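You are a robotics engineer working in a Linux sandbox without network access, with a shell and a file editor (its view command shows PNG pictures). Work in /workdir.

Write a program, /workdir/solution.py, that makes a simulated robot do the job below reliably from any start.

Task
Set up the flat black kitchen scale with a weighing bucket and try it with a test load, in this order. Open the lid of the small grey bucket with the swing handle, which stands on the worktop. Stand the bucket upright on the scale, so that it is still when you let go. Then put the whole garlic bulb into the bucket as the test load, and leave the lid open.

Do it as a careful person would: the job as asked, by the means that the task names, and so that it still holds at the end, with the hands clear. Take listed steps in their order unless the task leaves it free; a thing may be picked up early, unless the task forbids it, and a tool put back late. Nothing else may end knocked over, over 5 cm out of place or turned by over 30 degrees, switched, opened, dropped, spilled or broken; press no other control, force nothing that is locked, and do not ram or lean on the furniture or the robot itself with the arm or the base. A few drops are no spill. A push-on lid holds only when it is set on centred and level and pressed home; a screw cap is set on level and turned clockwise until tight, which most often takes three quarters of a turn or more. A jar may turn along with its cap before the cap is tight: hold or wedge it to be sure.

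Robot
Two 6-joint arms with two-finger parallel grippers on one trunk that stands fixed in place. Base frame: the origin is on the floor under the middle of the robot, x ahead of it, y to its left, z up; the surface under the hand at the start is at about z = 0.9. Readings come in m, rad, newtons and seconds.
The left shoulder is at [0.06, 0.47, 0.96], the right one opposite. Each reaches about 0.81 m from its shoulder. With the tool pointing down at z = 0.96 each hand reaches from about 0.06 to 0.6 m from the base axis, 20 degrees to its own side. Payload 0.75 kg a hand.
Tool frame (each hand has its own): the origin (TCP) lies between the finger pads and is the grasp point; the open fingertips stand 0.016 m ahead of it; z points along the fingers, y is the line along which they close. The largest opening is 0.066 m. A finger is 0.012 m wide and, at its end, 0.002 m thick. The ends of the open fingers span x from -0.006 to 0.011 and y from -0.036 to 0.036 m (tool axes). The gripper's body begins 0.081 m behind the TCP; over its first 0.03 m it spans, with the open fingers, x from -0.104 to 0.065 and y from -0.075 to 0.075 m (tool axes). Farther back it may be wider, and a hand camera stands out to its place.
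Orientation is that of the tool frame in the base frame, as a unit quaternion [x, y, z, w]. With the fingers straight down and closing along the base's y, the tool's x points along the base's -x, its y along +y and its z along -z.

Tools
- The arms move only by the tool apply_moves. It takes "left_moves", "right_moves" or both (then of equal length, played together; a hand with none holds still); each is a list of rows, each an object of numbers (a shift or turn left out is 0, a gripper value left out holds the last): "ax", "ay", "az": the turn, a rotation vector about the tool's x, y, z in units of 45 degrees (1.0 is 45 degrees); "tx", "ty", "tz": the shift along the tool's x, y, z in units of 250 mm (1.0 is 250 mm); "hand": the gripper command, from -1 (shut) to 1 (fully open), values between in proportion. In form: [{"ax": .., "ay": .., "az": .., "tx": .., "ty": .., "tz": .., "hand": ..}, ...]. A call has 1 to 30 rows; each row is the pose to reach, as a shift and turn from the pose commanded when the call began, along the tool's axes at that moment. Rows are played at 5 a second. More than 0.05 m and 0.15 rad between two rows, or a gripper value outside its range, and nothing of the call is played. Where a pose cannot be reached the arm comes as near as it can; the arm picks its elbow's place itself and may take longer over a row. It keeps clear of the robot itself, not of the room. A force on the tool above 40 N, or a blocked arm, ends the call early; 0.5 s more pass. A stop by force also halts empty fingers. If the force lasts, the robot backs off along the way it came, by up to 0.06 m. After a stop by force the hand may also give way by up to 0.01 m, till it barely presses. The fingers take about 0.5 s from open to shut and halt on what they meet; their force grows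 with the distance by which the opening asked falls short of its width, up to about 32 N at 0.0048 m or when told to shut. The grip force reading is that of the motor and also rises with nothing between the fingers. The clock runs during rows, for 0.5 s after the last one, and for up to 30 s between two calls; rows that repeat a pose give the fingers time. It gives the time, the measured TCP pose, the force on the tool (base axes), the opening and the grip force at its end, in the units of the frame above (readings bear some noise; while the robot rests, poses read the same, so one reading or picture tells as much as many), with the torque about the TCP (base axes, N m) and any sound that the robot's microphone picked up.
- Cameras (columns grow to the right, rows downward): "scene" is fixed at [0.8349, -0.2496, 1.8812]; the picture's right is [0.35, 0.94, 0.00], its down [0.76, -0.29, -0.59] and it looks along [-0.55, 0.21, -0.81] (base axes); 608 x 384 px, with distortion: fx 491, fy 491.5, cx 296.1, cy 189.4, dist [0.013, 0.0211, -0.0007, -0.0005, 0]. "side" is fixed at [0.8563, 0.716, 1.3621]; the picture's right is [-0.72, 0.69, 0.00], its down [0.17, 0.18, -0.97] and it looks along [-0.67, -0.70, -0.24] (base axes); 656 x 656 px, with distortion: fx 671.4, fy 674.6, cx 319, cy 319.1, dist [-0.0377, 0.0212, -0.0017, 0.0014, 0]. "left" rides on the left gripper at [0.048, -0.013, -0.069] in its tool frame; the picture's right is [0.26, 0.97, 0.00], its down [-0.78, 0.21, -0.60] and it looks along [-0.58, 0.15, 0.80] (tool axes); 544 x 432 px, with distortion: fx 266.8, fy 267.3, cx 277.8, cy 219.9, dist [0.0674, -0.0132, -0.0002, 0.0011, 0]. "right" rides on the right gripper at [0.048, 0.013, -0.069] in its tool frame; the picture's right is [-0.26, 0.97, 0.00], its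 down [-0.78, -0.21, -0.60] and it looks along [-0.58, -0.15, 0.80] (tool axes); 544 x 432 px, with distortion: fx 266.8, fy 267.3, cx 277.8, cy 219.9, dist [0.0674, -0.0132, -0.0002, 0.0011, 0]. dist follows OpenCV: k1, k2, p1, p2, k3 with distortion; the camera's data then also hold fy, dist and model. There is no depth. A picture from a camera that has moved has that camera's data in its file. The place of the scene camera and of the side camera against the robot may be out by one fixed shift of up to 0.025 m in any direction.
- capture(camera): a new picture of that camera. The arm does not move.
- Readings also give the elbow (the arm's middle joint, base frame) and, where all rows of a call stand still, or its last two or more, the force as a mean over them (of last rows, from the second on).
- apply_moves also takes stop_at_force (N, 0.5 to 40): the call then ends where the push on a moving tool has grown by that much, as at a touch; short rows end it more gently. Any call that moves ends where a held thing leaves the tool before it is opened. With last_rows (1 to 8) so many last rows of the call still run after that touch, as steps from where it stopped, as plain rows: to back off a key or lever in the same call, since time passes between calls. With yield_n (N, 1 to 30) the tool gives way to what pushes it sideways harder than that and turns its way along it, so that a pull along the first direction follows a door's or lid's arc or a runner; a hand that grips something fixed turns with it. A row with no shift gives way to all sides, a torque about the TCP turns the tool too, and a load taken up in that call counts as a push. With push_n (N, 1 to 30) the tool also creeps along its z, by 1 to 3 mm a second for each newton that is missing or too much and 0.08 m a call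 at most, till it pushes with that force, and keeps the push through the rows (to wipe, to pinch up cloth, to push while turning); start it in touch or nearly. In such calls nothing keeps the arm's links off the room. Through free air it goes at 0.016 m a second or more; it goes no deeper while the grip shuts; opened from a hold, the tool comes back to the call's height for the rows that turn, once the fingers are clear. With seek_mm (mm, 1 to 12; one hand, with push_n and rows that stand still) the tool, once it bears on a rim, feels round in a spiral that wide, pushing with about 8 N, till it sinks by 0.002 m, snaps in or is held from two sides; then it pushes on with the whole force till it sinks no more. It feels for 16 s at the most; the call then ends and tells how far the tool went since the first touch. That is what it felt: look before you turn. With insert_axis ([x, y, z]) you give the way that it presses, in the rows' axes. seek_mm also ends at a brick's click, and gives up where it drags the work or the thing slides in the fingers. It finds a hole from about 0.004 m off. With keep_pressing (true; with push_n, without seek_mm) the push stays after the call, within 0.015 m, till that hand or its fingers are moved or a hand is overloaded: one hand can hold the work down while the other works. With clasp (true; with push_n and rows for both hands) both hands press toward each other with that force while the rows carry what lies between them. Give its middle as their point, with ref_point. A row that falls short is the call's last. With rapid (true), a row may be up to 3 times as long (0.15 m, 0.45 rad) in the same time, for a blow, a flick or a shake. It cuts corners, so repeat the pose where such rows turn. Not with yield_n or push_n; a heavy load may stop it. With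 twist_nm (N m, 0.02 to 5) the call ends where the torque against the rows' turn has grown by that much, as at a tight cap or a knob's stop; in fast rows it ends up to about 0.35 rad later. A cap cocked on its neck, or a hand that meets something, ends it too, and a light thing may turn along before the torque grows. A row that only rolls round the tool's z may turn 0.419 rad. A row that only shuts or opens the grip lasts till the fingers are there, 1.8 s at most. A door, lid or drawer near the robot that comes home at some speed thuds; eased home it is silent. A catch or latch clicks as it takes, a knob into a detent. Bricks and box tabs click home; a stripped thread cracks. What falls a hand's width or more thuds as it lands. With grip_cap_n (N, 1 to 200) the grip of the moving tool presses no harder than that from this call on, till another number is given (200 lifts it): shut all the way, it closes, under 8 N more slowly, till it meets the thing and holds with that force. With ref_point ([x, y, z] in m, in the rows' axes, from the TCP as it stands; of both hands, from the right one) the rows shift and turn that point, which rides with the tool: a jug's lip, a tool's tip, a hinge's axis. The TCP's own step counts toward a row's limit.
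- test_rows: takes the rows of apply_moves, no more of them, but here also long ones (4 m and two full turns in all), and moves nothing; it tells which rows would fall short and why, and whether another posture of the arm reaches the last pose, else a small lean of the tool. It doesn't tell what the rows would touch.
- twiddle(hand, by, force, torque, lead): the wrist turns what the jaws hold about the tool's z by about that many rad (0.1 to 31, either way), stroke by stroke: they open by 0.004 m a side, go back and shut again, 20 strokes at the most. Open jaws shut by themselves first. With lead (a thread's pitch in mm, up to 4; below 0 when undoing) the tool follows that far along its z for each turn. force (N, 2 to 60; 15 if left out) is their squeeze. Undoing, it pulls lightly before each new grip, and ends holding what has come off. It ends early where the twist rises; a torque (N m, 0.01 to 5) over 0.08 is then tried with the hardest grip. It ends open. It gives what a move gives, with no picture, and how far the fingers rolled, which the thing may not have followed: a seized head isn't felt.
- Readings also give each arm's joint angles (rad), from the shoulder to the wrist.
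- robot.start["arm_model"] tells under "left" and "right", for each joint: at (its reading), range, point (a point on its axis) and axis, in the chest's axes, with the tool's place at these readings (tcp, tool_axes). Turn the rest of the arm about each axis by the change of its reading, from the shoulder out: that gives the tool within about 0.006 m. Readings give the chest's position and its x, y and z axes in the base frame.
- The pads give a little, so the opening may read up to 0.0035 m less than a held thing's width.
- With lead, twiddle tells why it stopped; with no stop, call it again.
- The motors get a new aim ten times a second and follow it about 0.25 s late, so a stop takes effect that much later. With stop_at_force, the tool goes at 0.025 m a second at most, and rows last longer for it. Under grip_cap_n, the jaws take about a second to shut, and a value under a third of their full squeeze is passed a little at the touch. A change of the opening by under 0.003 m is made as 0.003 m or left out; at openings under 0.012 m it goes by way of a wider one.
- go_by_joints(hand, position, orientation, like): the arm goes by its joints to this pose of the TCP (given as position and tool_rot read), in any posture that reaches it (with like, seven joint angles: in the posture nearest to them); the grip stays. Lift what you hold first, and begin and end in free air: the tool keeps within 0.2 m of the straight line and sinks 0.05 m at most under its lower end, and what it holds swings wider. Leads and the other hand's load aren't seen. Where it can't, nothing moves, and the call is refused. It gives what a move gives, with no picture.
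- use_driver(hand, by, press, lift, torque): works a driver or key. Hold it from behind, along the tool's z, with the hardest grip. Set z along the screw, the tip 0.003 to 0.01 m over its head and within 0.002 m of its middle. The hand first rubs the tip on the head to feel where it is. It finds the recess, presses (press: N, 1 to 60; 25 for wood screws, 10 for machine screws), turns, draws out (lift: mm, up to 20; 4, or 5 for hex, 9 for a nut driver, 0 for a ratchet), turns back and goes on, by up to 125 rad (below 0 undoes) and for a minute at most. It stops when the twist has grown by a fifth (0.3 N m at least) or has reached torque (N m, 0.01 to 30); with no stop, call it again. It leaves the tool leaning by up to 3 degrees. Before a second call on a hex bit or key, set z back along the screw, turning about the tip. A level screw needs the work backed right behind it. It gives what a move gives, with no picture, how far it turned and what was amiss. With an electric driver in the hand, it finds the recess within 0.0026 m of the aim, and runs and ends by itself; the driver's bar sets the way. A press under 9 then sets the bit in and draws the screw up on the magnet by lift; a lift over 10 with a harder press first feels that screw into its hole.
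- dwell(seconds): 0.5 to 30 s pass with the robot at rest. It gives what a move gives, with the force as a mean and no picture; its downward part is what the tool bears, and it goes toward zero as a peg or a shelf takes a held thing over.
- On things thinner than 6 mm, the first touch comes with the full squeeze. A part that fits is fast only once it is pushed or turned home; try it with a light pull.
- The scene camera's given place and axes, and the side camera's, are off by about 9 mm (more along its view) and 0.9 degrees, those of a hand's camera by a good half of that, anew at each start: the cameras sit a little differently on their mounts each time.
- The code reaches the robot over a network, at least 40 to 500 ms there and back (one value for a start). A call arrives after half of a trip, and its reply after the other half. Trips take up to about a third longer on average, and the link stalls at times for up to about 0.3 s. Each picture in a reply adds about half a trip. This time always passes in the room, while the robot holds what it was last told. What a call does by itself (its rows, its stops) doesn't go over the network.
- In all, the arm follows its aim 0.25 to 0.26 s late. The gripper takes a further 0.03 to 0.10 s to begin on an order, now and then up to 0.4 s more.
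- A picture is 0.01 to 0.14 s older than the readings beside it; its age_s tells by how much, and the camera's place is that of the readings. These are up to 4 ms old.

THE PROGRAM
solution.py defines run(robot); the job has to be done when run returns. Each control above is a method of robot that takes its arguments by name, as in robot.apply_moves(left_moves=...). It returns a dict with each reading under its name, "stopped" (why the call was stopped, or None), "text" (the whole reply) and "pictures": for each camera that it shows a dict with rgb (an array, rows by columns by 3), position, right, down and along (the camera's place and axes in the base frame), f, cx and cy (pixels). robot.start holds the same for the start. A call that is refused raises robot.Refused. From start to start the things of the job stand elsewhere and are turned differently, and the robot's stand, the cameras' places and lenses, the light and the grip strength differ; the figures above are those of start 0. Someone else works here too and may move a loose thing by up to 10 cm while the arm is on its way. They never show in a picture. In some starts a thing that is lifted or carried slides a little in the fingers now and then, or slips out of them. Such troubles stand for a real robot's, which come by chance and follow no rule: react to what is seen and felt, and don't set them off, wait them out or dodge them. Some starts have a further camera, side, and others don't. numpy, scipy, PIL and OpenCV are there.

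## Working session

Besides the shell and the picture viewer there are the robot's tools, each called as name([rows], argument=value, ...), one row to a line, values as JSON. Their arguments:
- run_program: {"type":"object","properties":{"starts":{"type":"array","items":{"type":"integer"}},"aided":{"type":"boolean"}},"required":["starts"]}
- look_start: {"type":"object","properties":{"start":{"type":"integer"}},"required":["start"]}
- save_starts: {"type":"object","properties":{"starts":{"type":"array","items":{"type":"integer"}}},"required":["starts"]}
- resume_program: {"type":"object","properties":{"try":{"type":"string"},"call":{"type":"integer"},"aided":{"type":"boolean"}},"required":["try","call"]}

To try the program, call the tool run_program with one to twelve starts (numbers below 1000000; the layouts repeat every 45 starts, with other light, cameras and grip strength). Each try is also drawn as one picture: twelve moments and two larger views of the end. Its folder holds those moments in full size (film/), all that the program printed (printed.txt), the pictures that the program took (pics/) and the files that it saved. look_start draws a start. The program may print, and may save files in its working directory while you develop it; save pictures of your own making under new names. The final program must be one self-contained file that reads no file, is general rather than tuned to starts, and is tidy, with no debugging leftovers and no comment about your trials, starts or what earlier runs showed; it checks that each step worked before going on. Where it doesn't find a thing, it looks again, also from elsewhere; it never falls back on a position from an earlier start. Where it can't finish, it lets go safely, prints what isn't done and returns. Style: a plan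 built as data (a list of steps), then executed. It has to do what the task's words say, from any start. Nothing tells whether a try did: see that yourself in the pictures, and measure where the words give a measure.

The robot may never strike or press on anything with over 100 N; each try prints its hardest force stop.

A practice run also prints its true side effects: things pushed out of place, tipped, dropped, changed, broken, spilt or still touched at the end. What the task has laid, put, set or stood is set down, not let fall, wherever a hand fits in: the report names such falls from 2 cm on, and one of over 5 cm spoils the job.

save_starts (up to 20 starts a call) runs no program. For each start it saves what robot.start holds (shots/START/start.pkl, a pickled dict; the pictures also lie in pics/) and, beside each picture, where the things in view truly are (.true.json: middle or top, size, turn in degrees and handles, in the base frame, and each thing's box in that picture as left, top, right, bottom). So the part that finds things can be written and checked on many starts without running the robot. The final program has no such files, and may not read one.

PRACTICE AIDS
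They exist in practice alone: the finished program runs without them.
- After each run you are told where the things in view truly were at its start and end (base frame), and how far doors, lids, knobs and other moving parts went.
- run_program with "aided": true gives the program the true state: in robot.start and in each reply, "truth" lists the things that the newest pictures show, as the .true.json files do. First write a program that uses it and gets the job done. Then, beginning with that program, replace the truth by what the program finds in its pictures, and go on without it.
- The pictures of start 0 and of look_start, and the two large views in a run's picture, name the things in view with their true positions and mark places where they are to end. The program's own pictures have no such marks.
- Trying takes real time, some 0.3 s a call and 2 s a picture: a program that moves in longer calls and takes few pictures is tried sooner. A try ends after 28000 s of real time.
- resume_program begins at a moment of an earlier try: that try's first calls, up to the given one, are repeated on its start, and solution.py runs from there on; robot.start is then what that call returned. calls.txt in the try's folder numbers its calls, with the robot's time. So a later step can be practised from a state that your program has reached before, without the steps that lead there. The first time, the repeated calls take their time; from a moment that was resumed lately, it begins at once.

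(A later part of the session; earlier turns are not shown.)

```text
truly, at the start (base frame, m): food waste caddy lid middle [0.368, -0.049, 1.065], turned to -0.0 degrees (shut 0.0, open 108.0); food waste caddy middle [0.368, -0.048, 0.979], turned 4.0 degrees; kitchen scale pan top [0.512, 0.255, 0.918], turned -90.0 degrees; garlic bulb middle [0.559, 0.493, 0.926], turned -153.0 degrees; dish brush middle [0.378, -0.4, 0.92], turned -90.0 degrees; tea towel middle [0.376, -0.7, 0.903], its own corners [[0.262, -0.867, 0.901], [0.267, -0.865, 0.903], [0.266, -0.858, 0.904], [0.266, -0.854, 0.906]], 27% lying open; kitchen scale tare button middle [0.408, 0.2, 0.919], slid to -0.0 (shut 0.0, open 0.002); green bean middle [0.573, -0.351, 0.92], turned 18.0 degrees; kitchen scale middle [0.494, 0.255, 0.909], turned -90.0 degrees; carrot slice middle [0.599, -0.512, 0.925], turned 104.0 degrees; green bean middle [0.573, -0.343, 0.921], turned 16.0 degrees; carrot slice middle [0.599, -0.511, 0.92], turned 102.0 degrees; green bean middle [0.572, -0.375, 0.908], turned 175.0 degrees; green bean middle [0.58, -0.332, 0.93], turned -139.0 degrees; green bean middle [0.556, -0.282, 0.929], turned 22.0 degrees; green bean middle [0.565, -0.307, 0.915], turned 126.0 degrees
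truly, at the end (base frame, m): food waste caddy lid middle [0.514, 0.352, 1.144], turned to 108.0 degrees (shut 0.0, open 108.0); food waste caddy middle [0.515, 0.255, 0.997], turned 0.0 degrees; kitchen scale pan top [0.512, 0.255, 0.918], turned -90.0 degrees; garlic bulb middle [0.533, 0.248, 0.949], turned -150.0 degrees; dish brush middle [0.378, -0.4, 0.92], turned -90.0 degrees; tea towel middle [0.376, -0.7, 0.903], its own corners [[0.262, -0.867, 0.901], [0.267, -0.865, 0.903], [0.266, -0.858, 0.904], [0.266, -0.854, 0.906]], 27% lying open; kitchen scale tare button middle [0.408, 0.2, 0.919], slid to -0.0 (shut 0.0, open 0.002); food waste caddy handle middle [0.516, 0.18, 1.043], turned to 94.0 degrees (shut -94.0, open 94.0); kitchen scale middle [0.494, 0.255, 0.909], turned -90.0 degrees; green bean middle [0.573, -0.351, 0.92], turned 18.0 degrees; carrot slice middle [0.599, -0.512, 0.925], turned 104.0 degrees; green bean middle [0.573, -0.343, 0.921], turned 16.0 degrees; carrot slice middle [0.599, -0.511, 0.92], turned 102.0 degrees; green bean middle [0.572, -0.375, 0.908], turned 175.0 degrees; green bean middle [0.58, -0.332, 0.93], turned -139.0 degrees; green bean middle [0.556, -0.282, 0.929], turned 22.0 degrees
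truly, parts that move: food waste caddy lid turns from 0 (shut) to 108 (open) degrees: -0 at the start, -0 to 108 on the way, 108 at the end; kitchen scale tare button slides from 0 (shut) to 2 (open) mm: -0 at the start, -0 to -0 on the way, -0 at the end; food waste caddy handle turns from -94 (shut) to 94 (open) degrees: -94 at the start, -94 to 94 on the way, 94 at the end; top kitchen unit drawer slides from 0 (shut) to 643 (open) mm: 0 at the start, 0 to 0 on the way, 0 at the end; tap lever turns from 0 (shut) to 40 (open) degrees: 0 at the start, 0 to 0 on the way, 0 at the end; kettle switch turns from 0 (shut) to 14 (open) degrees: 0 at the start, 0 to 0 on the way, 0 at the end; kettle lid turns from 0 (shut) to 82 (open) degrees: -0 at the start, -0 to -0 on the way, -0 at the end
find the things
swing the handle under the tab
spring the lid's catch
open the lid
stand the bucket on the scale
put the garlic into the bucket
check the result and clear the hands

start 98: the program ran to its end; ended at 344 s after 157 calls; force stops 0; side effects: none; picture: runs/035_start98/film.png
truly, at the start (base frame, m): food waste caddy lid middle [0.361, -0.068, 1.065], turned to -0.0 degrees (shut 0.0, open 108.0); food waste caddy middle [0.362, -0.067, 0.979], turned -39.0 degrees; kitchen scale pan top [0.512, 0.155, 0.918], turned -90.0 degrees; garlic bulb middle [0.38, 0.297, 0.926], turned -136.0 degrees; dish brush middle [0.378, -0.5, 0.92], turned -90.0 degrees; green bean middle [0.536, -0.407, 0.908], turned 88.0 degrees; green bean middle [0.561, -0.423, 0.924], turned -152.0 degrees; green bean middle [0.556, -0.382, 0.929], turned 22.0 degrees; green bean middle [0.547, -0.413, 0.908], turned -92.0 degrees; green bean middle [0.573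, -0.451, 0.92], turned 18.0 degrees; green bean middle [0.573, -0.443, 0.921], turned 16.0 degrees; green bean middle [0.579, -0.399, 0.933], turned 24.0 degrees; green bean middle [0.58, -0.432, 0.93], turned -139.0 degrees; green bean middle [0.565, -0.407, 0.915], turned 126.0 degrees; green bean middle [0.581, -0.433, 0.922], turned 12.0 degrees; green bean middle [0.56, -0.404, 0.908], turned 97.0 degrees
truly, at the end (base frame, m): food waste caddy lid middle [0.563, 0.243, 1.144], turned to 108.0 degrees (shut 0.0, open 108.0); food waste caddy middle [0.515, 0.158, 0.997], turned -30.0 degrees; kitchen scale pan top [0.512, 0.155, 0.918], turned -90.0 degrees; garlic bulb middle [0.507, 0.194, 0.939], turned -106.0 degrees; dish brush middle [0.378, -0.5, 0.92], turned -90.0 degrees; green bean middle [0.536, -0.407, 0.908], turned 88.0 degrees; green bean middle [0.561, -0.423, 0.924], turned -152.0 degrees; green bean middle [0.556, -0.382, 0.929], turned 22.0 degrees; green bean middle [0.547, -0.413, 0.908], turned -92.0 degrees; green bean middle [0.573, -0.451, 0.92], turned 18.0 degrees; green bean middle [0.573, -0.443, 0.921], turned 16.0 degrees; green bean middle [0.579, -0.399, 0.933], turned 24.0 degrees; green bean middle [0.58, -0.432, 0.93], turned -139.0 degrees; green bean middle [0.565, -0.407, 0.915], turned 126.0 degrees; green bean middle [0.581, -0.433, 0.922], turned 12.0 degrees; green bean middle [0.56, -0.404, 0.908], turned 97.0 degrees
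truly, parts that move: food waste caddy lid turns from 0 (shut) to 108 (open) degrees: -0 at the start, -0 to 108 on the way, 108 at the end; food waste caddy handle turns from -94 (shut) to 94 (open) degrees: -94 at the start, -94 to 94 on the way, 94 at the end; kitchen scale tare button slides from 0 (shut) to 2 (open) mm: -0 at the start, -0 to -0 on the way, -0 at the end; kettle switch turns from 0 (shut) to 14 (open) degrees: 0 at the start, 0 to 0 on the way, 0 at the end; kettle lid turns from 0 (shut) to 82 (open) degrees: -0 at the start, -0 to -0 on the way, -0 at the end; top kitchen unit drawer slides from 0 (shut) to 643 (open) mm: 0 at the start, 0 to 0 on the way, 0 at the end
find the things
swing the handle under the tab
spring the lid's catch
open the lid
stand the bucket on the scale
put the garlic into the bucket
check the result and clear the hands

start 99: the program ran to its end; ended at 485 s after 221 calls; force stops 0; side effects: none; picture: runs/035_start99/film.png
truly, at the start (base frame, m): food waste caddy lid middle [0.441, -0.016, 1.065], turned to -0.0 degrees (shut 0.0, open 108.0); food waste caddy middle [0.44, -0.017, 0.979], turned 157.0 degrees; kitchen scale pan top [0.562, 0.205, 0.918], turned -90.0 degrees; garlic bulb middle [0.364, 0.3, 0.926], turned 153.0 degrees; dish brush middle [0.428, -0.45, 0.92], turned -90.0 degrees; green bean middle [0.586, -0.357, 0.908], turned 88.0 degrees; tea towel middle [0.426, -0.75, 0.903], its own corners [[0.312, -0.917, 0.901], [0.317, -0.915, 0.903], [0.316, -0.908, 0.904], [0.316, -0.904, 0.906]], 27% lying open; green bean middle [0.611, -0.373, 0.924], turned -152.0 degrees; green bean middle [0.623, -0.401, 0.92], turned 18.0 degrees; green bean middle [0.597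, -0.363, 0.908], turned -92.0 degrees; green bean middle [0.623, -0.393, 0.921], turned 16.0 degrees; green bean middle [0.606, -0.332, 0.929], turned 22.0 degrees; green bean middle [0.622, -0.425, 0.908], turned 175.0 degrees; green bean middle [0.63, -0.382, 0.93], turned -139.0 degrees; green bean middle [0.631, -0.383, 0.922], turned 12.0 degrees; green bean middle [0.61, -0.354, 0.908], turned 97.0 degrees
truly, at the end (base frame, m): food waste caddy lid middle [0.478, 0.154, 1.144], turned to 108.0 degrees (shut 0.0, open 108.0); food waste caddy middle [0.562, 0.204, 0.997], turned 121.0 degrees; kitchen scale pan top [0.562, 0.205, 0.918], turned -90.0 degrees; garlic bulb middle [0.551, 0.239, 0.948], turned -13.0 degrees; dish brush middle [0.428, -0.45, 0.92], turned -90.0 degrees; green bean middle [0.586, -0.357, 0.908], turned 88.0 degrees; tea towel middle [0.426, -0.75, 0.903], its own corners [[0.312, -0.917, 0.901], [0.317, -0.915, 0.903], [0.316, -0.908, 0.904], [0.316, -0.904, 0.906]], 27% lying open; green bean middle [0.611, -0.373, 0.924], turned -152.0 degrees; green bean middle [0.623, -0.401, 0.92], turned 18.0 degrees; green bean middle [0.597, -0.363, 0.908], turned -92.0 degrees; green bean middle [0.623, -0.393, 0.921], turned 16.0 degrees; green bean middle [0.606, -0.332, 0.929], turned 22.0 degrees; food waste caddy handle middle [0.625, 0.243, 1.043], turned to 94.0 degrees (shut -94.0, open 94.0); green bean middle [0.622, -0.425, 0.908], turned 175.0 degrees; green bean middle [0.63, -0.382, 0.93], turned -139.0 degrees; green bean middle [0.631, -0.383, 0.922], turned 12.0 degrees
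truly, parts that move: food waste caddy lid turns from 0 (shut) to 108 (open) degrees: -0 at the start, -0 to 108 on the way, 108 at the end; food waste caddy handle turns from -94 (shut) to 94 (open) degrees: -94 at the start, -94 to 94 on the way, 94 at the end; kitchen scale tare button slides from 0 (shut) to 2 (open) mm: -0 at the start, -0 to -0 on the way, -0 at the end; top kitchen unit drawer slides from 0 (shut) to 643 (open) mm: 0 at the start, 0 to 0 on the way, 0 at the end; kettle switch turns from 0 (shut) to 14 (open) degrees: 0 at the start, 0 to 0 on the way, 0 at the end; kettle lid turns from 0 (shut) to 82 (open) degrees: -0 at the start, -0 to -0 on the way, -0 at the end
find the things
swing the handle under the tab
spring the lid's catch
  the left arm ended its move early: stopped in row 3 (left hand): the held thing left the tool; the commanded pose is now the measured one
find the things
spring the lid's catch
open the lid
turn the lid toward a hand that reaches the scale
stand the bucket on the scale
  the lid has slid in the fingers
find the things
stand the bucket on the scale
put the garlic into the bucket
check the result and clear the hands

start 100: the program ran to its end; ended at 350 s after 168 calls; force stops 0; side effects: none; picture: runs/035_start100/film.png
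truly, at the start (base frame, m): food waste caddy lid middle [0.471, -0.053, 1.065], turned to -0.0 degrees (shut 0.0, open 108.0); food waste caddy middle [0.472, -0.053, 0.979], turned -78.0 degrees; kitchen scale pan top [0.512, 0.155, 0.918], turned -90.0 degrees; garlic bulb middle [0.456, 0.331, 0.926], turned -177.0 degrees; dish brush middle [0.378, -0.5, 0.92], turned -90.0 degrees; green bean middle [0.536, -0.407, 0.908], turned 88.0 degrees; green bean middle [0.561, -0.423, 0.924], turned -152.0 degrees; green bean middle [0.556, -0.382, 0.929], turned 22.0 degrees; green bean middle [0.547, -0.413, 0.908], turned -92.0 degrees; green bean middle [0.573, -0.451, 0.92], turned 18.0 degrees; green bean middle [0.573, -0.443, 0.921], turned 16.0 degrees; green bean middle [0.579, -0.399, 0.933], turned 24.0 degrees; green bean middle [0.58, -0.432, 0.93], turned -139.0 degrees; green bean middle [0.565, -0.407, 0.915], turned 126.0 degrees; green bean middle [0.581, -0.433, 0.922], turned 12.0 degrees; green bean middle [0.56, -0.404, 0.908], turned 97.0 degrees
truly, at the end (base frame, m): food waste caddy lid middle [0.513, 0.254, 1.144], turned to 108.0 degrees (shut 0.0, open 108.0); food waste caddy middle [0.513, 0.156, 0.997], turned 0.0 degrees; kitchen scale pan top [0.512, 0.155, 0.918], turned -90.0 degrees; garlic bulb middle [0.517, 0.146, 0.948], turned 122.0 degrees; dish brush middle [0.378, -0.5, 0.92], turned -90.0 degrees; green bean middle [0.536, -0.407, 0.908], turned 88.0 degrees; green bean middle [0.561, -0.423, 0.924], turned -152.0 degrees; green bean middle [0.556, -0.382, 0.929], turned 22.0 degrees; green bean middle [0.547, -0.413, 0.908], turned -92.0 degrees; green bean middle [0.573, -0.451, 0.92], turned 18.0 degrees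; green bean middle [0.573, -0.443, 0.921], turned 16.0 degrees; green bean middle [0.579, -0.399, 0.933], turned 24.0 degrees; green bean middle [0.58, -0.432, 0.93], turned -139.0 degrees; green bean middle [0.565, -0.407, 0.915], turned 126.0 degrees; green bean middle [0.56, -0.404, 0.908], turned 97.0 degrees; green bean middle [0.581, -0.433, 0.922], turned 12.0 degrees
truly, parts that move: food waste caddy lid turns from 0 (shut) to 108 (open) degrees: -0 at the start, -0 to 108 on the way, 108 at the end; food waste caddy handle turns from -94 (shut) to 94 (open) degrees: -94 at the start, -94 to 94 on the way, 94 at the end; kitchen scale tare button slides from 0 (shut) to 2 (open) mm: -0 at the start, -0 to -0 on the way, -0 at the end; top kitchen unit drawer slides from 0 (shut) to 643 (open) mm: 0 at the start, 0 to 0 on the way, 0 at the end; kettle switch turns from 0 (shut) to 14 (open) degrees: 0 at the start, 0 to 0 on the way, 0 at the end; kettle lid turns from 0 (shut) to 82 (open) degrees: -0 at the start, -0 to -0 on the way, -0 at the end
find the things
swing the handle under the tab
spring the lid's catch
open the lid
turn the lid toward a hand that reaches the scale
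stand the bucket on the scale
put the garlic into the bucket
check the result and clear the hands

start 101: the program ran to its end; ended at 337 s after 171 calls; force stops 0; side effects: none; picture: runs/035_start101/film.png
truly, at the start (base frame, m): food waste caddy lid middle [0.466, 0.011, 1.065], turned to -0.0 degrees (shut 0.0, open 108.0); food waste caddy middle [0.465, 0.01, 0.979], turned 157.0 degrees; kitchen scale pan top [0.512, 0.205, 0.918], turned -90.0 degrees; garlic bulb middle [0.432, 0.386, 0.926], turned 134.0 degrees; dish brush middle [0.378, -0.45, 0.92], turned -90.0 degrees; green bean middle [0.536, -0.357, 0.908], turned 88.0 degrees; green bean middle [0.561, -0.373, 0.924], turned -152.0 degrees; green bean middle [0.573, -0.401, 0.92], turned 18.0 degrees; green bean middle [0.573, -0.393, 0.921], turned 16.0 degrees; green bean middle [0.547, -0.363, 0.908], turned -92.0 degrees; green bean middle [0.556, -0.332, 0.929], turned 22.0 degrees; green bean middle [0.58, -0.382, 0.93], turned -139.0 degrees; green bean middle [0.572, -0.425, 0.908], turned 175.0 degrees; green bean middle [0.581, -0.383, 0.922], turned 12.0 degrees; green bean middle [0.579, -0.349, 0.933], turned 24.0 degrees; green bean middle [0.565, -0.357, 0.915], turned 126.0 degrees
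truly, at the end (base frame, m): food waste caddy lid middle [0.427, 0.155, 1.144], turned to 108.0 degrees (shut 0.0, open 108.0); food waste caddy middle [0.511, 0.205, 0.997], turned 121.0 degrees; kitchen scale pan top [0.512, 0.205, 0.918], turned -90.0 degrees; garlic bulb middle [0.543, 0.195, 0.942], turned 104.0 degrees; dish brush middle [0.378, -0.45, 0.92], turned -90.0 degrees; green bean middle [0.536, -0.357, 0.908], turned 88.0 degrees; green bean middle [0.561, -0.373, 0.924], turned -152.0 degrees; green bean middle [0.573, -0.401, 0.92], turned 18.0 degrees; carrot end middle [0.498, 0.257, 0.927], turned 145.0 degrees; green bean middle [0.573, -0.393, 0.921], turned 16.0 degrees; green bean middle [0.547, -0.363, 0.908], turned -92.0 degrees; food waste caddy handle middle [0.575, 0.244, 1.043], turned to 94.0 degrees (shut -94.0, open 94.0); green bean middle [0.556, -0.332, 0.929], turned 22.0 degrees; green bean middle [0.58, -0.382, 0.93], turned -139.0 degrees; green bean middle [0.572, -0.425, 0.908], turned 175.0 degrees; green bean middle [0.581, -0.383, 0.922], turned 12.0 degrees
truly, parts that move: food waste caddy lid turns from 0 (shut) to 108 (open) degrees: -0 at the start, -0 to 108 on the way, 108 at the end; kitchen scale tare button slides from 0 (shut) to 2 (open) mm: -0 at the start, -0 to -0 on the way, -0 at the end; food waste caddy handle turns from -94 (shut) to 94 (open) degrees: -94 at the start, -94 to 94 on the way, 94 at the end; top kitchen unit drawer slides from 0 (shut) to 643 (open) mm: 0 at the start, 0 to 0 on the way, 0 at the end; kettle switch turns from 0 (shut) to 14 (open) degrees: 0 at the start, 0 to 0 on the way, 0 at the end; kettle lid turns from 0 (shut) to 82 (open) degrees: -0 at the start, -0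 to -0 on the way, -0 at the end
find the things
swing the handle under the tab
spring the lid's catch
open the lid
turn the lid toward a hand that reaches the scale
stand the bucket on the scale
put the garlic into the bucket
check the result and clear the hands
```

run_program(starts=[35,36,37,38,39,40,41,42,43,44])

```text
start 35: the program ran to its end; ended at 365 s after 177 calls; force stops 0; side effects: none; picture: runs/036_start35/film.png
truly, at the start (base frame, m): food waste caddy lid middle [0.511, -0.017, 1.065], turned to -0.0 degrees (shut 0.0, open 108.0); food waste caddy middle [0.512, -0.016, 0.979], turned -46.0 degrees; kitchen scale pan top [0.512, 0.205, 0.918], turned -90.0 degrees; garlic bulb middle [0.31, 0.332, 0.926], turned -118.0 degrees; dish brush middle [0.378, -0.45, 0.92], turned -90.0 degrees; green bean middle [0.536, -0.357, 0.908], turned 88.0 degrees; green bean middle [0.561, -0.373, 0.924], turned -152.0 degrees; green bean middle [0.573, -0.401, 0.92], turned 18.0 degrees; green bean middle [0.573, -0.393, 0.921], turned 16.0 degrees; green bean middle [0.547, -0.363, 0.908], turned -92.0 degrees; green bean middle [0.556, -0.332, 0.929], turned 22.0 degrees; green bean middle [0.58, -0.382, 0.93], turned -139.0 degrees; green bean middle [0.572, -0.425, 0.908], turned 175.0 degrees; green bean middle [0.581, -0.383, 0.922], turned 12.0 degrees; green bean middle [0.579, -0.349, 0.933], turned 24.0 degrees; green bean middle [0.565, -0.357, 0.915], turned 126.0 degrees
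truly, at the end (base frame, m): food waste caddy lid middle [0.514, 0.302, 1.144], turned to 108.0 degrees (shut 0.0, open 108.0); food waste caddy middle [0.513, 0.205, 0.997], turned -1.0 degrees; kitchen scale pan top [0.512, 0.205, 0.918], turned -90.0 degrees; garlic bulb middle [0.539, 0.229, 0.941], turned 46.0 degrees; dish brush middle [0.378, -0.45, 0.92], turned -90.0 degrees; green bean middle [0.536, -0.357, 0.908], turned 88.0 degrees; green bean middle [0.561, -0.373, 0.924], turned -152.0 degrees; green bean middle [0.573, -0.401, 0.92], turned 18.0 degrees; green bean middle [0.573, -0.393, 0.921], turned 16.0 degrees; green bean middle [0.547, -0.363, 0.908], turned -92.0 degrees; green bean middle [0.556, -0.332, 0.929], turned 22.0 degrees; green bean middle [0.58, -0.382, 0.93], turned -139.0 degrees; green bean middle [0.572, -0.425, 0.908], turned 175.0 degrees; green bean middle [0.581, -0.383, 0.922], turned 12.0 degrees; green bean middle [0.579, -0.349, 0.933], turned 24.0 degrees; green bean middle [0.565, -0.357, 0.915], turned 126.0 degrees
truly, parts that move: food waste caddy lid turns from 0 (shut) to 108 (open) degrees: -0 at the start, -0 to 108 on the way, 108 at the end; food waste caddy handle turns from -94 (shut) to 94 (open) degrees: -94 at the start, -94 to 94 on the way, 94 at the end; kitchen scale tare button slides from 0 (shut) to 2 (open) mm: -0 at the start, -0 to -0 on the way, -0 at the end; top kitchen unit drawer slides from 0 (shut) to 643 (open) mm: 0 at the start, 0 to 0 on the way, 0 at the end; kettle switch turns from 0 (shut) to 14 (open) degrees: 0 at the start, 0 to 0 on the way, 0 at the end; kettle lid turns from 0 (shut) to 82 (open) degrees: -0 at the start, -0 to -0 on the way, -0 at the end
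find the things
turn the lid's tab toward a hand
swing the handle under the tab
spring the lid's catch
open the lid
stand the bucket on the scale
put the garlic into the bucket
check the result and clear the hands

start 36: the program ran to its end; ended at 341 s after 152 calls; force stops 0; side effects: none; picture: runs/036_start36/film.png
truly, at the start (base frame, m): food waste caddy lid middle [0.392, -0.06, 1.065], turned to -0.0 degrees (shut 0.0, open 108.0); food waste caddy middle [0.392, -0.059, 0.979], turned -20.0 degrees; kitchen scale pan top [0.512, 0.205, 0.918], turned -90.0 degrees; garlic bulb middle [0.467, 0.393, 0.926], turned -68.0 degrees; dish brush middle [0.378, -0.45, 0.92], turned -90.0 degrees; green bean middle [0.561, -0.373, 0.924], turned -152.0 degrees; green bean middle [0.573, -0.401, 0.92], turned 18.0 degrees; green bean middle [0.573, -0.393, 0.921], turned 16.0 degrees; green bean middle [0.556, -0.332, 0.929], turned 22.0 degrees; green bean middle [0.58, -0.382, 0.93], turned -139.0 degrees; green bean middle [0.572, -0.425, 0.908], turned 175.0 degrees; green bean middle [0.581, -0.383, 0.922], turned 12.0 degrees; green bean middle [0.579, -0.349, 0.933], turned 24.0 degrees; green bean middle [0.565, -0.357, 0.915], turned 126.0 degrees; green bean middle [0.581, -0.367, 0.923], turned -176.0 degrees; tea towel middle [0.376, -0.75, 0.903], its own corners [[0.262, -0.917, 0.901], [0.267, -0.915, 0.903], [0.266, -0.908, 0.904], [0.266, -0.904, 0.906]], 27% lying open
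truly, at the end (base frame, m): food waste caddy lid middle [0.514, 0.302, 1.144], turned to 108.0 degrees (shut 0.0, open 108.0); food waste caddy middle [0.514, 0.204, 0.997], turned 0.0 degrees; kitchen scale pan top [0.512, 0.205, 0.918], turned -90.0 degrees; garlic bulb middle [0.547, 0.207, 0.95], turned -151.0 degrees; dish brush middle [0.378, -0.45, 0.92], turned -90.0 degrees; green bean middle [0.536, -0.357, 0.908], turned 88.0 degrees; green bean middle [0.561, -0.373, 0.924], turned -152.0 degrees; green bean middle [0.573, -0.401, 0.92], turned 18.0 degrees; green bean middle [0.573, -0.393, 0.921], turned 16.0 degrees; green bean middle [0.547, -0.363, 0.908], turned -92.0 degrees; green bean middle [0.556, -0.332, 0.929], turned 22.0 degrees; green bean middle [0.58, -0.382, 0.93], turned -139.0 degrees; green bean middle [0.572, -0.425, 0.908], turned 175.0 degrees; green bean middle [0.581, -0.383, 0.922], turned 12.0 degrees; green bean middle [0.579, -0.349, 0.933], turned 24.0 degrees; green bean middle [0.565, -0.357, 0.915], turned 126.0 degrees
truly, parts that move: food waste caddy lid turns from 0 (shut) to 108 (open) degrees: -0 at the start, -0 to 108 on the way, 108 at the end; food waste caddy handle turns from -94 (shut) to 94 (open) degrees: -94 at the start, -94 to 94 on the way, 94 at the end; kitchen scale tare button slides from 0 (shut) to 2 (open) mm: -0 at the start, -0 to -0 on the way, -0 at the end; top kitchen unit drawer slides from 0 (shut) to 643 (open) mm: 0 at the start, 0 to 0 on the way, 0 at the end; kettle switch turns from 0 (shut) to 14 (open) degrees: 0 at the start, 0 to 0 on the way, 0 at the end; kettle lid turns from 0 (shut) to 82 (open) degrees: -0 at the start, -0 to -0 on the way, -0 at the end
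find the things
swing the handle under the tab
spring the lid's catch
open the lid
stand the bucket on the scale
put the garlic into the bucket
check the result and clear the hands

start 37: the program ran to its end; ended at 429 s after 184 calls; force stops 0; side effects: none; picture: runs/036_start37/film.png
truly, at the start (base frame, m): food waste caddy lid middle [0.639, -0.211, 1.065], turned to -0.0 degrees (shut 0.0, open 108.0); food waste caddy middle [0.638, -0.212, 0.979], turned 135.0 degrees; kitchen scale pan top [0.562, 0.005, 0.918], turned -90.0 degrees; garlic bulb middle [0.454, 0.158, 0.926], turned 74.0 degrees; dish brush middle [0.428, -0.65, 0.92], turned -90.0 degrees; food waste caddy handle middle [0.584, -0.264, 1.025], turned to -94.0 degrees (shut -94.0, open 94.0); baby corn middle [0.591, -0.411, 0.911], turned -85.0 degrees; green bean middle [0.606, -0.532, 0.929], turned 22.0 degrees; green bean middle [0.586, -0.557, 0.908], turned 88.0 degrees; baby corn middle [0.62, -0.428, 0.925], turned 19.0 degrees; baby corn middle [0.604, -0.408, 0.917], turned -84.0 degrees; green bean middle [0.597, -0.563, 0.908], turned -92.0 degrees; baby corn middle [0.628, -0.444, 0.922], turned 12.0 degrees; green bean middle [0.611, -0.573, 0.924], turned -152.0 degrees; green bean middle [0.629, -0.549, 0.933], turned 24.0 degrees; baby corn middle [0.617, -0.394, 0.91], turned -62.0 degrees
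truly, at the end (base frame, m): food waste caddy lid middle [0.591, -0.087, 1.144], turned to 108.0 degrees (shut 0.0, open 108.0); food waste caddy middle [0.565, 0.007, 0.997], turned -164.0 degrees; garlic bulb middle [0.564, 0.017, 0.948], turned 140.0 degrees; dish brush middle [0.428, -0.65, 0.92], turned -90.0 degrees; green bean middle [0.606, -0.532, 0.929], turned 22.0 degrees; baby corn middle [0.591, -0.411, 0.911], turned -85.0 degrees; green bean middle [0.586, -0.557, 0.908], turned 88.0 degrees; baby corn middle [0.62, -0.428, 0.925], turned 19.0 degrees; baby corn middle [0.604, -0.408, 0.917], turned -84.0 degrees; green bean middle [0.597, -0.563, 0.908], turned -92.0 degrees; baby corn middle [0.628, -0.444, 0.922], turned 12.0 degrees; green bean middle [0.611, -0.573, 0.924], turned -152.0 degrees; green bean middle [0.629, -0.549, 0.933], turned 24.0 degrees; baby corn middle [0.617, -0.394, 0.91], turned -62.0 degrees; green bean middle [0.61, -0.554, 0.908], turned 97.0 degrees; green bean middle [0.615, -0.557, 0.915], turned 126.0 degrees
truly, parts that move: food waste caddy lid turns from 0 (shut) to 108 (open) degrees: -0 at the start, -0 to 108 on the way, 108 at the end; food waste caddy handle turns from -94 (shut) to 94 (open) degrees: -94 at the start, -94 to 94 on the way, 94 at the end; kitchen scale tare button slides from 0 (shut) to 2 (open) mm: -0 at the start, -0 to -0 on the way, -0 at the end; top kitchen unit drawer slides from 0 (shut) to 643 (open) mm: 0 at the start, 0 to 0 on the way, 0 at the end; kettle switch turns from 0 (shut) to 14 (open) degrees: 0 at the start, 0 to 0 on the way, 0 at the end; kettle lid turns from 0 (shut) to 82 (open) degrees: -0 at the start, -0 to -0 on the way, -0 at the end
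find the things
turn the lid's tab toward a hand
swing the handle under the tab
spring the lid's catch
open the lid
turn the lid toward a hand that reaches the scale
stand the bucket on the scale
put the garlic into the bucket
check the result and clear the hands

start 38: the program ran to its end; ended at 489 s after 189 calls; force stops 0; side effects: none; picture: runs/036_start38/film.png
truly, at the start (base frame, m): food waste caddy lid middle [0.517, -0.15, 1.065], turned to -0.0 degrees (shut 0.0, open 108.0); food waste caddy middle [0.517, -0.151, 0.979], turned 163.0 degrees; garlic bulb middle [0.322, 0.223, 0.926], turned 66.0 degrees; dish brush middle [0.378, -0.6, 0.92], turned -90.0 degrees; food waste caddy handle middle [0.494, -0.222, 1.025], turned to -94.0 degrees (shut -94.0, open 94.0); green bean middle [0.556, -0.482, 0.929], turned 22.0 degrees; green bean middle [0.536, -0.507, 0.908], turned 88.0 degrees; green bean middle [0.547, -0.513, 0.908], turned -92.0 degrees; green bean middle [0.561, -0.523, 0.924], turned -152.0 degrees; green bean middle [0.579, -0.499, 0.933], turned 24.0 degrees; baby corn middle [0.57, -0.378, 0.925], turned 19.0 degrees; green bean middle [0.565, -0.507, 0.915], turned 126.0 degrees; green bean middle [0.56, -0.504, 0.908], turned 97.0 degrees; baby corn middle [0.541, -0.361, 0.911], turned -85.0 degrees; green bean middle [0.573, -0.543, 0.921], turned 16.0 degrees; green bean middle [0.58, -0.532, 0.93], turned -139.0 degrees
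truly, at the end (base frame, m): food waste caddy lid middle [0.539, -0.041, 1.144], turned to 108.0 degrees (shut 0.0, open 108.0); food waste caddy middle [0.514, 0.054, 0.997], turned -165.0 degrees; garlic bulb middle [0.476, 0.051, 0.942], turned 136.0 degrees; dish brush middle [0.378, -0.6, 0.92], turned -90.0 degrees; green bean middle [0.556, -0.482, 0.929], turned 22.0 degrees; green bean middle [0.536, -0.507, 0.908], turned 88.0 degrees; green bean middle [0.547, -0.513, 0.908], turned -92.0 degrees; green bean middle [0.561, -0.523, 0.924], turned -152.0 degrees; green bean middle [0.579, -0.499, 0.933], turned 24.0 degrees; baby corn middle [0.57, -0.378, 0.925], turned 19.0 degrees; green bean middle [0.565, -0.507, 0.915], turned 126.0 degrees; green bean middle [0.56, -0.504, 0.908], turned 97.0 degrees; baby corn middle [0.541, -0.361, 0.911], turned -85.0 degrees; green bean middle [0.573, -0.543, 0.921], turned 16.0 degrees; baby corn middle [0.578, -0.394, 0.922], turned 12.0 degrees; green bean middle [0.58, -0.532, 0.93], turned -139.0 degrees
truly, parts that move: food waste caddy lid turns from 0 (shut) to 108 (open) degrees: -0 at the start, -0 to 108 on the way, 108 at the end; food waste caddy handle turns from -94 (shut) to 94 (open) degrees: -94 at the start, -94 to 94 on the way, 94 at the end; tap spout turns from 0 (shut) to 60 (open) degrees: 0 at the start, 0 to 0 on the way, 0 at the end; kitchen scale tare button slides from 0 (shut) to 2 (open) mm: -0 at the start, -0 to -0 on the way, -0 at the end; kettle lid turns from 0 (shut) to 82 (open) degrees: -0 at the start, -0 to -0 on the way, -0 at the end; kettle switch turns from 0 (shut) to 14 (open) degrees: 0 at the start, 0 to 0 on the way, 0 at the end
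find the things
turn the lid's tab toward a hand
swing the handle under the tab
spring the lid's catch
open the lid
turn the lid toward a hand that reaches the scale
stand the bucket on the scale
put the garlic into the bucket
check the result and clear the hands

start 39: the program ran to its end; ended at 437 s after 193 calls; force stops 0; side effects: none; picture: runs/036_start39/film.png
truly, at the start (base frame, m): food waste caddy lid middle [0.436, -0.095, 1.065], turned to -0.0 degrees (shut 0.0, open 108.0); food waste caddy middle [0.436, -0.096, 0.979], turned -165.0 degrees; kitchen scale pan top [0.512, 0.105, 0.918], turned -90.0 degrees; garlic bulb middle [0.424, 0.302, 0.926], turned -19.0 degrees; dish brush middle [0.378, -0.55, 0.92], turned -90.0 degrees; green bean middle [0.536, -0.457, 0.908], turned 88.0 degrees; green bean middle [0.556, -0.432, 0.929], turned 22.0 degrees; green bean middle [0.561, -0.473, 0.924], turned -152.0 degrees; green bean middle [0.547, -0.463, 0.908], turned -92.0 degrees; green bean middle [0.579, -0.449, 0.933], turned 24.0 degrees; green bean middle [0.573, -0.493, 0.921], turned 16.0 degrees; green bean middle [0.573, -0.501, 0.92], turned 18.0 degrees; green bean middle [0.565, -0.457, 0.915], turned 126.0 degrees; green bean middle [0.56, -0.454, 0.908], turned 97.0 degrees; green bean middle [0.58, -0.482, 0.93], turned -139.0 degrees; green bean middle [0.581, -0.483, 0.922], turned 12.0 degrees
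truly, at the end (base frame, m): food waste caddy lid middle [0.536, 0.199, 1.144], turned to 108.0 degrees (shut 0.0, open 108.0); food waste caddy middle [0.511, 0.104, 0.997], turned -15.0 degrees; kitchen scale pan top [0.512, 0.105, 0.918], turned -90.0 degrees; garlic bulb middle [0.52, 0.1, 0.948], turned -93.0 degrees; dish brush middle [0.378, -0.55, 0.92], turned -90.0 degrees; green bean middle [0.536, -0.457, 0.908], turned 88.0 degrees; green bean middle [0.556, -0.432, 0.929], turned 22.0 degrees; green bean middle [0.561, -0.473, 0.924], turned -152.0 degrees; green bean middle [0.547, -0.463, 0.908], turned -92.0 degrees; green bean middle [0.579, -0.449, 0.933], turned 24.0 degrees; green bean middle [0.573, -0.493, 0.921], turned 16.0 degrees; green bean middle [0.573, -0.501, 0.92], turned 18.0 degrees; green bean middle [0.565, -0.457, 0.915], turned 126.0 degrees; green bean middle [0.56, -0.454, 0.908], turned 97.0 degrees; green bean middle [0.58, -0.482, 0.93], turned -139.0 degrees; green bean middle [0.581, -0.483, 0.922], turned 12.0 degrees
truly, parts that move: food waste caddy lid turns from 0 (shut) to 108 (open) degrees: -0 at the start, -0 to 108 on the way, 108 at the end; food waste caddy handle turns from -94 (shut) to 94 (open) degrees: -94 at the start, -94 to 94 on the way, 94 at the end; kitchen scale tare button slides from 0 (shut) to 2 (open) mm: -0 at the start, -0 to -0 on the way, -0 at the end; top kitchen unit drawer slides from 0 (shut) to 643 (open) mm: 0 at the start, 0 to 0 on the way, 0 at the end; kettle switch turns from 0 (shut) to 14 (open) degrees: 0 at the start, 0 to 0 on the way, 0 at the end; kettle lid turns from 0 (shut) to 82 (open) degrees: -0 at the start, -0 to -0 on the way, -0 at the end
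find the things
turn the lid's tab toward a hand
swing the handle under the tab
spring the lid's catch
open the lid
turn the lid toward a hand that reaches the scale
stand the bucket on the scale
put the garlic into the bucket
check the result and clear the hands

start 40: the program ran to its end; ended at 381 s after 171 calls; force stops 0; side effects: none; picture: runs/036_start40/film.png
truly, at the start (base frame, m): food waste caddy lid middle [0.434, -0.037, 1.065], turned to -0.0 degrees (shut 0.0, open 108.0); food waste caddy middle [0.434, -0.036, 0.979], turned 19.0 degrees; kitchen scale pan top [0.512, 0.155, 0.918], turned -90.0 degrees; garlic bulb middle [0.43, 0.317, 0.926], turned 148.0 degrees; dish brush middle [0.378, -0.5, 0.92], turned -90.0 degrees; green bean middle [0.536, -0.407, 0.908], turned 88.0 degrees; green bean middle [0.561, -0.423, 0.924], turned -152.0 degrees; green bean middle [0.556, -0.382, 0.929], turned 22.0 degrees; green bean middle [0.547, -0.413, 0.908], turned -92.0 degrees; green bean middle [0.573, -0.451, 0.92], turned 18.0 degrees; green bean middle [0.573, -0.443, 0.921], turned 16.0 degrees; green bean middle [0.579, -0.399, 0.933], turned 24.0 degrees; green bean middle [0.58, -0.432, 0.93], turned -139.0 degrees; green bean middle [0.565, -0.407, 0.915], turned 126.0 degrees; green bean middle [0.581, -0.433, 0.922], turned 12.0 degrees; green bean middle [0.56, -0.404, 0.908], turned 97.0 degrees
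truly, at the end (base frame, m): food waste caddy lid middle [0.516, 0.255, 1.144], turned to 108.0 degrees (shut 0.0, open 108.0); food waste caddy middle [0.516, 0.157, 0.997], turned 0.0 degrees; kitchen scale pan top [0.512, 0.155, 0.918], turned -90.0 degrees; garlic bulb middle [0.527, 0.15, 0.948], turned 149.0 degrees; dish brush middle [0.378, -0.5, 0.92], turned -90.0 degrees; green bean middle [0.536, -0.407, 0.908], turned 88.0 degrees; green bean middle [0.561, -0.423, 0.924], turned -152.0 degrees; green bean middle [0.556, -0.382, 0.929], turned 22.0 degrees; green bean middle [0.547, -0.413, 0.908], turned -92.0 degrees; green bean middle [0.573, -0.451, 0.92], turned 18.0 degrees; green bean middle [0.573, -0.443, 0.921], turned 16.0 degrees; green bean middle [0.579, -0.399, 0.933], turned 24.0 degrees; green bean middle [0.58, -0.432, 0.93], turned -139.0 degrees; green bean middle [0.565, -0.407, 0.915], turned 126.0 degrees; green bean middle [0.581, -0.433, 0.922], turned 12.0 degrees; green bean middle [0.56, -0.404, 0.908], turned 97.0 degrees
truly, parts that move: food waste caddy lid turns from 0 (shut) to 108 (open) degrees: -0 at the start, -0 to 108 on the way, 108 at the end; food waste caddy handle turns from -94 (shut) to 94 (open) degrees: -94 at the start, -94 to 94 on the way, 94 at the end; kitchen scale tare button slides from 0 (shut) to 2 (open) mm: -0 at the start, -0 to -0 on the way, -0 at the end; top kitchen unit drawer slides from 0 (shut) to 643 (open) mm: 0 at the start, 0 to 0 on the way, 0 at the end; kettle lid turns from 0 (shut) to 82 (open) degrees: -0 at the start, -0 to -0 on the way, -0 at the end; kettle switch turns from 0 (shut) to 14 (open) degrees: 0 at the start, 0 to 0 on the way, 0 at the end
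find the things
swing the handle under the tab
spring the lid's catch
open the lid
stand the bucket on the scale
  the lid has slid in the fingers
find the things
stand the bucket on the scale
put the garlic into the bucket
check the result and clear the hands

start 41: the program ran to its end; ended at 313 s after 152 calls; force stops 0; side effects: none; picture: runs/036_start41/film.png
truly, at the start (base frame, m): food waste caddy lid middle [0.488, -0.095, 1.065], turned to -0.0 degrees (shut 0.0, open 108.0); food waste caddy middle [0.488, -0.094, 0.979], turned 0.0 degrees; kitchen scale pan top [0.512, 0.155, 0.918], turned -90.0 degrees; garlic bulb middle [0.539, 0.297, 0.926], turned 30.0 degrees; dish brush middle [0.378, -0.5, 0.92], turned -90.0 degrees; green bean middle [0.536, -0.407, 0.908], turned 88.0 degrees; green bean middle [0.561, -0.423, 0.924], turned -152.0 degrees; green bean middle [0.556, -0.382, 0.929], turned 22.0 degrees; green bean middle [0.547, -0.413, 0.908], turned -92.0 degrees; green bean middle [0.573, -0.451, 0.92], turned 18.0 degrees; green bean middle [0.573, -0.443, 0.921], turned 16.0 degrees; green bean middle [0.579, -0.399, 0.933], turned 24.0 degrees; green bean middle [0.58, -0.432, 0.93], turned -139.0 degrees; green bean middle [0.565, -0.407, 0.915], turned 126.0 degrees; green bean middle [0.581, -0.433, 0.922], turned 12.0 degrees; green bean middle [0.56, -0.404, 0.908], turned 97.0 degrees
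truly, at the end (base frame, m): food waste caddy lid middle [0.513, 0.254, 1.144], turned to 108.0 degrees (shut 0.0, open 108.0); food waste caddy middle [0.513, 0.156, 0.997], turned 0.0 degrees; kitchen scale pan top [0.512, 0.155, 0.918], turned -90.0 degrees; garlic bulb middle [0.504, 0.187, 0.945], turned 152.0 degrees; dish brush middle [0.378, -0.5, 0.92], turned -90.0 degrees; green bean middle [0.536, -0.407, 0.908], turned 88.0 degrees; green bean middle [0.561, -0.423, 0.924], turned -152.0 degrees; green bean middle [0.556, -0.382, 0.929], turned 22.0 degrees; green bean middle [0.547, -0.413, 0.908], turned -92.0 degrees; green bean middle [0.573, -0.451, 0.92], turned 18.0 degrees; green bean middle [0.573, -0.443, 0.921], turned 16.0 degrees; green bean middle [0.579, -0.399, 0.933], turned 24.0 degrees; green bean middle [0.58, -0.432, 0.93], turned -139.0 degrees; green bean middle [0.565, -0.407, 0.915], turned 126.0 degrees; green bean middle [0.581, -0.433, 0.922], turned 12.0 degrees; green bean middle [0.56, -0.404, 0.908], turned 97.0 degrees
truly, parts that move: food waste caddy lid turns from 0 (shut) to 108 (open) degrees: -0 at the start, -0 to 108 on the way, 108 at the end; food waste caddy handle turns from -94 (shut) to 94 (open) degrees: -94 at the start, -94 to 94 on the way, 94 at the end; kitchen scale tare button slides from 0 (shut) to 2 (open) mm: -0 at the start, -0 to -0 on the way, -0 at the end; kettle switch turns from 0 (shut) to 14 (open) degrees: 0 at the start, 0 to 0 on the way, 0 at the end; kettle lid turns from 0 (shut) to 82 (open) degrees: -0 at the start, -0 to -0 on the way, -0 at the end
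find the things
swing the handle under the tab
spring the lid's catch
open the lid
stand the bucket on the scale
put the garlic into the bucket
check the result and clear the hands

start 42: the program ran to its end; ended at 358 s after 165 calls; force stops 0; side effects: none; picture: runs/036_start42/film.png
truly, at the start (base frame, m): food waste caddy lid middle [0.518, -0.269, 1.065], turned to -0.0 degrees (shut 0.0, open 108.0); food waste caddy middle [0.518, -0.268, 0.979], turned 0.0 degrees; kitchen scale pan top [0.612, 0.055, 0.918], turned -90.0 degrees; garlic bulb middle [0.569, 0.281, 0.926], turned -64.0 degrees; dish brush middle [0.478, -0.6, 0.92], turned -90.0 degrees; food waste caddy handle middle [0.519, -0.193, 1.025], turned to -94.0 degrees (shut -94.0, open 94.0); green bean middle [0.636, -0.507, 0.908], turned 88.0 degrees; green bean middle [0.656, -0.482, 0.929], turned 22.0 degrees; green bean middle [0.647, -0.513, 0.908], turned -92.0 degrees; green bean middle [0.661, -0.523, 0.924], turned -152.0 degrees; baby corn middle [0.641, -0.361, 0.911], turned -85.0 degrees; baby corn middle [0.67, -0.378, 0.925], turned 19.0 degrees; green bean middle [0.679, -0.499, 0.933], turned 24.0 degrees; green bean middle [0.66, -0.504, 0.908], turned 97.0 degrees; green bean middle [0.665, -0.507, 0.915], turned 126.0 degrees; baby corn middle [0.654, -0.358, 0.917], turned -84.0 degrees
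truly, at the end (base frame, m): food waste caddy lid middle [0.641, 0.153, 1.144], turned to 108.0 degrees (shut 0.0, open 108.0); food waste caddy middle [0.616, 0.058, 0.997], turned -15.0 degrees; kitchen scale pan top [0.612, 0.055, 0.918], turned -90.0 degrees; garlic bulb middle [0.639, 0.051, 0.948], turned -111.0 degrees; dish brush middle [0.478, -0.6, 0.92], turned -90.0 degrees; green bean middle [0.636, -0.507, 0.908], turned 88.0 degrees; green bean middle [0.656, -0.482, 0.929], turned 22.0 degrees; green bean middle [0.647, -0.513, 0.908], turned -92.0 degrees; green bean middle [0.661, -0.523, 0.924], turned -152.0 degrees; baby corn middle [0.641, -0.361, 0.911], turned -85.0 degrees; baby corn middle [0.67, -0.378, 0.925], turned 19.0 degrees; green bean middle [0.679, -0.499, 0.933], turned 24.0 degrees; green bean middle [0.66, -0.504, 0.908], turned 97.0 degrees; green bean middle [0.665, -0.507, 0.915], turned 126.0 degrees; baby corn middle [0.654, -0.358, 0.917], turned -84.0 degrees
truly, parts that move: food waste caddy lid turns from 0 (shut) to 108 (open) degrees: -0 at the start, -0 to 108 on the way, 108 at the end; food waste caddy handle turns from -94 (shut) to 94 (open) degrees: -94 at the start, -94 to 94 on the way, 94 at the end; kitchen scale tare button slides from 0 (shut) to 2 (open) mm: -0 at the start, -0 to -0 on the way, -0 at the end; top kitchen unit drawer slides from 0 (shut) to 643 (open) mm: 0 at the start, 0 to 0 on the way, 0 at the end; kettle switch turns from 0 (shut) to 14 (open) degrees: 0 at the start, 0 to 0 on the way, 0 at the end; kettle lid turns from 0 (shut) to 82 (open) degrees: -0 at the start, -0 to -0 on the way, -0 at the end
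find the things
swing the handle under the tab
spring the lid's catch
open the lid
turn the lid toward a hand that reaches the scale
turn the lid toward a hand that reaches the scale
stand the bucket on the scale
put the garlic into the bucket
check the result and clear the hands

start 43: the program ran to its end; ended at 328 s after 164 calls; force stops 0; side effects: none; picture: runs/036_start43/film.png
truly, at the start (base frame, m): food waste caddy lid middle [0.422, -0.023, 1.065], turned to -0.0 degrees (shut 0.0, open 108.0); food waste caddy middle [0.422, -0.024, 0.979], turned 174.0 degrees; kitchen scale pan top [0.562, 0.205, 0.918], turned -90.0 degrees; garlic bulb middle [0.612, 0.386, 0.926], turned 86.0 degrees; dish brush middle [0.428, -0.45, 0.92], turned -90.0 degrees; green bean middle [0.586, -0.357, 0.908], turned 88.0 degrees; green bean middle [0.611, -0.373, 0.924], turned -152.0 degrees; green bean middle [0.623, -0.401, 0.92], turned 18.0 degrees; green bean middle [0.597, -0.363, 0.908], turned -92.0 degrees; tea towel middle [0.426, -0.75, 0.903], its own corners [[0.312, -0.917, 0.901], [0.317, -0.915, 0.903], [0.316, -0.908, 0.904], [0.316, -0.904, 0.906]], 27% lying open; green bean middle [0.623, -0.393, 0.921], turned 16.0 degrees; green bean middle [0.606, -0.332, 0.929], turned 22.0 degrees; food waste caddy handle middle [0.413, -0.098, 1.025], turned to -94.0 degrees (shut -94.0, open 94.0); green bean middle [0.622, -0.425, 0.908], turned 175.0 degrees; green bean middle [0.63, -0.382, 0.93], turned -139.0 degrees; green bean middle [0.631, -0.383, 0.922], turned 12.0 degrees
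truly, at the end (base frame, m): food waste caddy lid middle [0.48, 0.152, 1.144], turned to 108.0 degrees (shut 0.0, open 108.0); food waste caddy middle [0.564, 0.202, 0.997], turned 121.0 degrees; kitchen scale pan top [0.562, 0.205, 0.918], turned -90.0 degrees; garlic bulb middle [0.555, 0.194, 0.941], turned 97.0 degrees; dish brush middle [0.428, -0.45, 0.92], turned -90.0 degrees; green bean middle [0.586, -0.357, 0.908], turned 88.0 degrees; green bean middle [0.611, -0.373, 0.924], turned -152.0 degrees; tea towel middle [0.426, -0.75, 0.903], its own corners [[0.312, -0.917, 0.901], [0.317, -0.915, 0.903], [0.316, -0.908, 0.904], [0.316, -0.904, 0.906]], 27% lying open; green bean middle [0.623, -0.401, 0.92], turned 18.0 degrees; green bean middle [0.597, -0.363, 0.908], turned -92.0 degrees; green bean middle [0.623, -0.393, 0.921], turned 16.0 degrees; green bean middle [0.606, -0.332, 0.929], turned 22.0 degrees; green bean middle [0.622, -0.425, 0.908], turned 175.0 degrees; green bean middle [0.63, -0.382, 0.93], turned -139.0 degrees; green bean middle [0.631, -0.383, 0.922], turned 12.0 degrees; green bean middle [0.61, -0.354, 0.908], turned 97.0 degrees
truly, parts that move: food waste caddy lid turns from 0 (shut) to 108 (open) degrees: -0 at the start, -0 to 108 on the way, 108 at the end; food waste caddy handle turns from -94 (shut) to 94 (open) degrees: -94 at the start, -94 to 94 on the way, 94 at the end; kitchen scale tare button slides from 0 (shut) to 2 (open) mm: -0 at the start, -0 to -0 on the way, -0 at the end; kettle switch turns from 0 (shut) to 14 (open) degrees: 0 at the start, 0 to 0 on the way, 0 at the end; top kitchen unit drawer slides from 0 (shut) to 643 (open) mm: 0 at the start, 0 to 0 on the way, 0 at the end; second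 kitchen unit drawer slides from 0 (shut) to 643 (open) mm: 0 at the start, 0 to 0 on the way, 0 at the end
find the things
swing the handle under the tab
spring the lid's catch
open the lid
turn the lid toward a hand that reaches the scale
stand the bucket on the scale
put the garlic into the bucket
check the result and clear the hands

start 44: the program ran to its end; ended at 528 s after 254 calls; force stops 0; side effects: none; picture: runs/036_start44/film.png
truly, at the start (base frame, m): food waste caddy lid middle [0.471, -0.098, 1.065], turned to -0.0 degrees (shut 0.0, open 108.0); food waste caddy middle [0.471, -0.099, 0.979], turned -167.0 degrees; kitchen scale pan top [0.612, 0.155, 0.918], turned -90.0 degrees; garlic bulb middle [0.584, 0.4, 0.926], turned -118.0 degrees; dish brush middle [0.478, -0.5, 0.92], turned -90.0 degrees; food waste caddy handle middle [0.487, -0.172, 1.025], turned to -94.0 degrees (shut -94.0, open 94.0); green bean middle [0.636, -0.407, 0.908], turned 88.0 degrees; green bean middle [0.656, -0.382, 0.929], turned 22.0 degrees; green bean middle [0.647, -0.413, 0.908], turned -92.0 degrees; green bean middle [0.661, -0.423, 0.924], turned -152.0 degrees; green bean middle [0.673, -0.451, 0.92], turned 18.0 degrees; green bean middle [0.673, -0.443, 0.921], turned 16.0 degrees; green bean middle [0.66, -0.404, 0.908], turned 97.0 degrees; green bean middle [0.665, -0.407, 0.915], turned 126.0 degrees; green bean middle [0.679, -0.399, 0.933], turned 24.0 degrees; green bean middle [0.68, -0.432, 0.93], turned -139.0 degrees
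truly, at the end (base frame, m): food waste caddy lid middle [0.612, 0.253, 1.144], turned to 108.0 degrees (shut 0.0, open 108.0); food waste caddy middle [0.612, 0.156, 0.997], turned 0.0 degrees; kitchen scale pan top [0.612, 0.156, 0.918], turned -91.0 degrees; garlic bulb middle [0.643, 0.168, 0.952], turned 139.0 degrees; dish brush middle [0.478, -0.5, 0.92], turned -90.0 degrees; green bean middle [0.636, -0.407, 0.908], turned 88.0 degrees; green bean middle [0.656, -0.382, 0.929], turned 22.0 degrees; green bean middle [0.647, -0.413, 0.908], turned -92.0 degrees; green bean middle [0.661, -0.423, 0.924], turned -152.0 degrees; green bean middle [0.673, -0.451, 0.92], turned 18.0 degrees; green bean middle [0.673, -0.443, 0.921], turned 16.0 degrees
truly, parts that move: food waste caddy lid turns from 0 (shut) to 108 (open) degrees: -0 at the start, -0 to 108 on the way, 108 at the end; food waste caddy handle turns from -94 (shut) to 94 (open) degrees: -94 at the start, -94 to 94 on the way, 94 at the end; kitchen scale tare button slides from 0 (shut) to 2 (open) mm: -0 at the start, -0 to -0 on the way, -0 at the end; top kitchen unit drawer slides from 0 (shut) to 643 (open) mm: 0 at the start, 0 to 0 on the way, 0 at the end; tap spout turns from 0 (shut) to 60 (open) degrees: 0 at the start, 0 to 0 on the way, 0 at the end; kettle lid turns from 0 (shut) to 82 (open) degrees: -0 at the start, -0 to -0 on the way, -0 at the end; kettle switch turns from 0 (shut) to 14 (open) degrees: 0 at the start, 0 to 0 on the way, 0 at the end; tap lever turns from 0 (shut) to 40 (open) degrees: 0 at the start, 0 to 0 on the way, 0 at the end
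find the things
turn the lid's tab toward a hand
swing the handle under the tab
spring the lid's catch
open the lid
turn the lid toward a hand that reaches the scale
stand the bucket on the scale
  the lid has slipped from the fingers
find the things
turn the lid's tab toward a hand
open the lid
stand the bucket on the scale
put the garlic into the bucket
check the result and clear the hands
```

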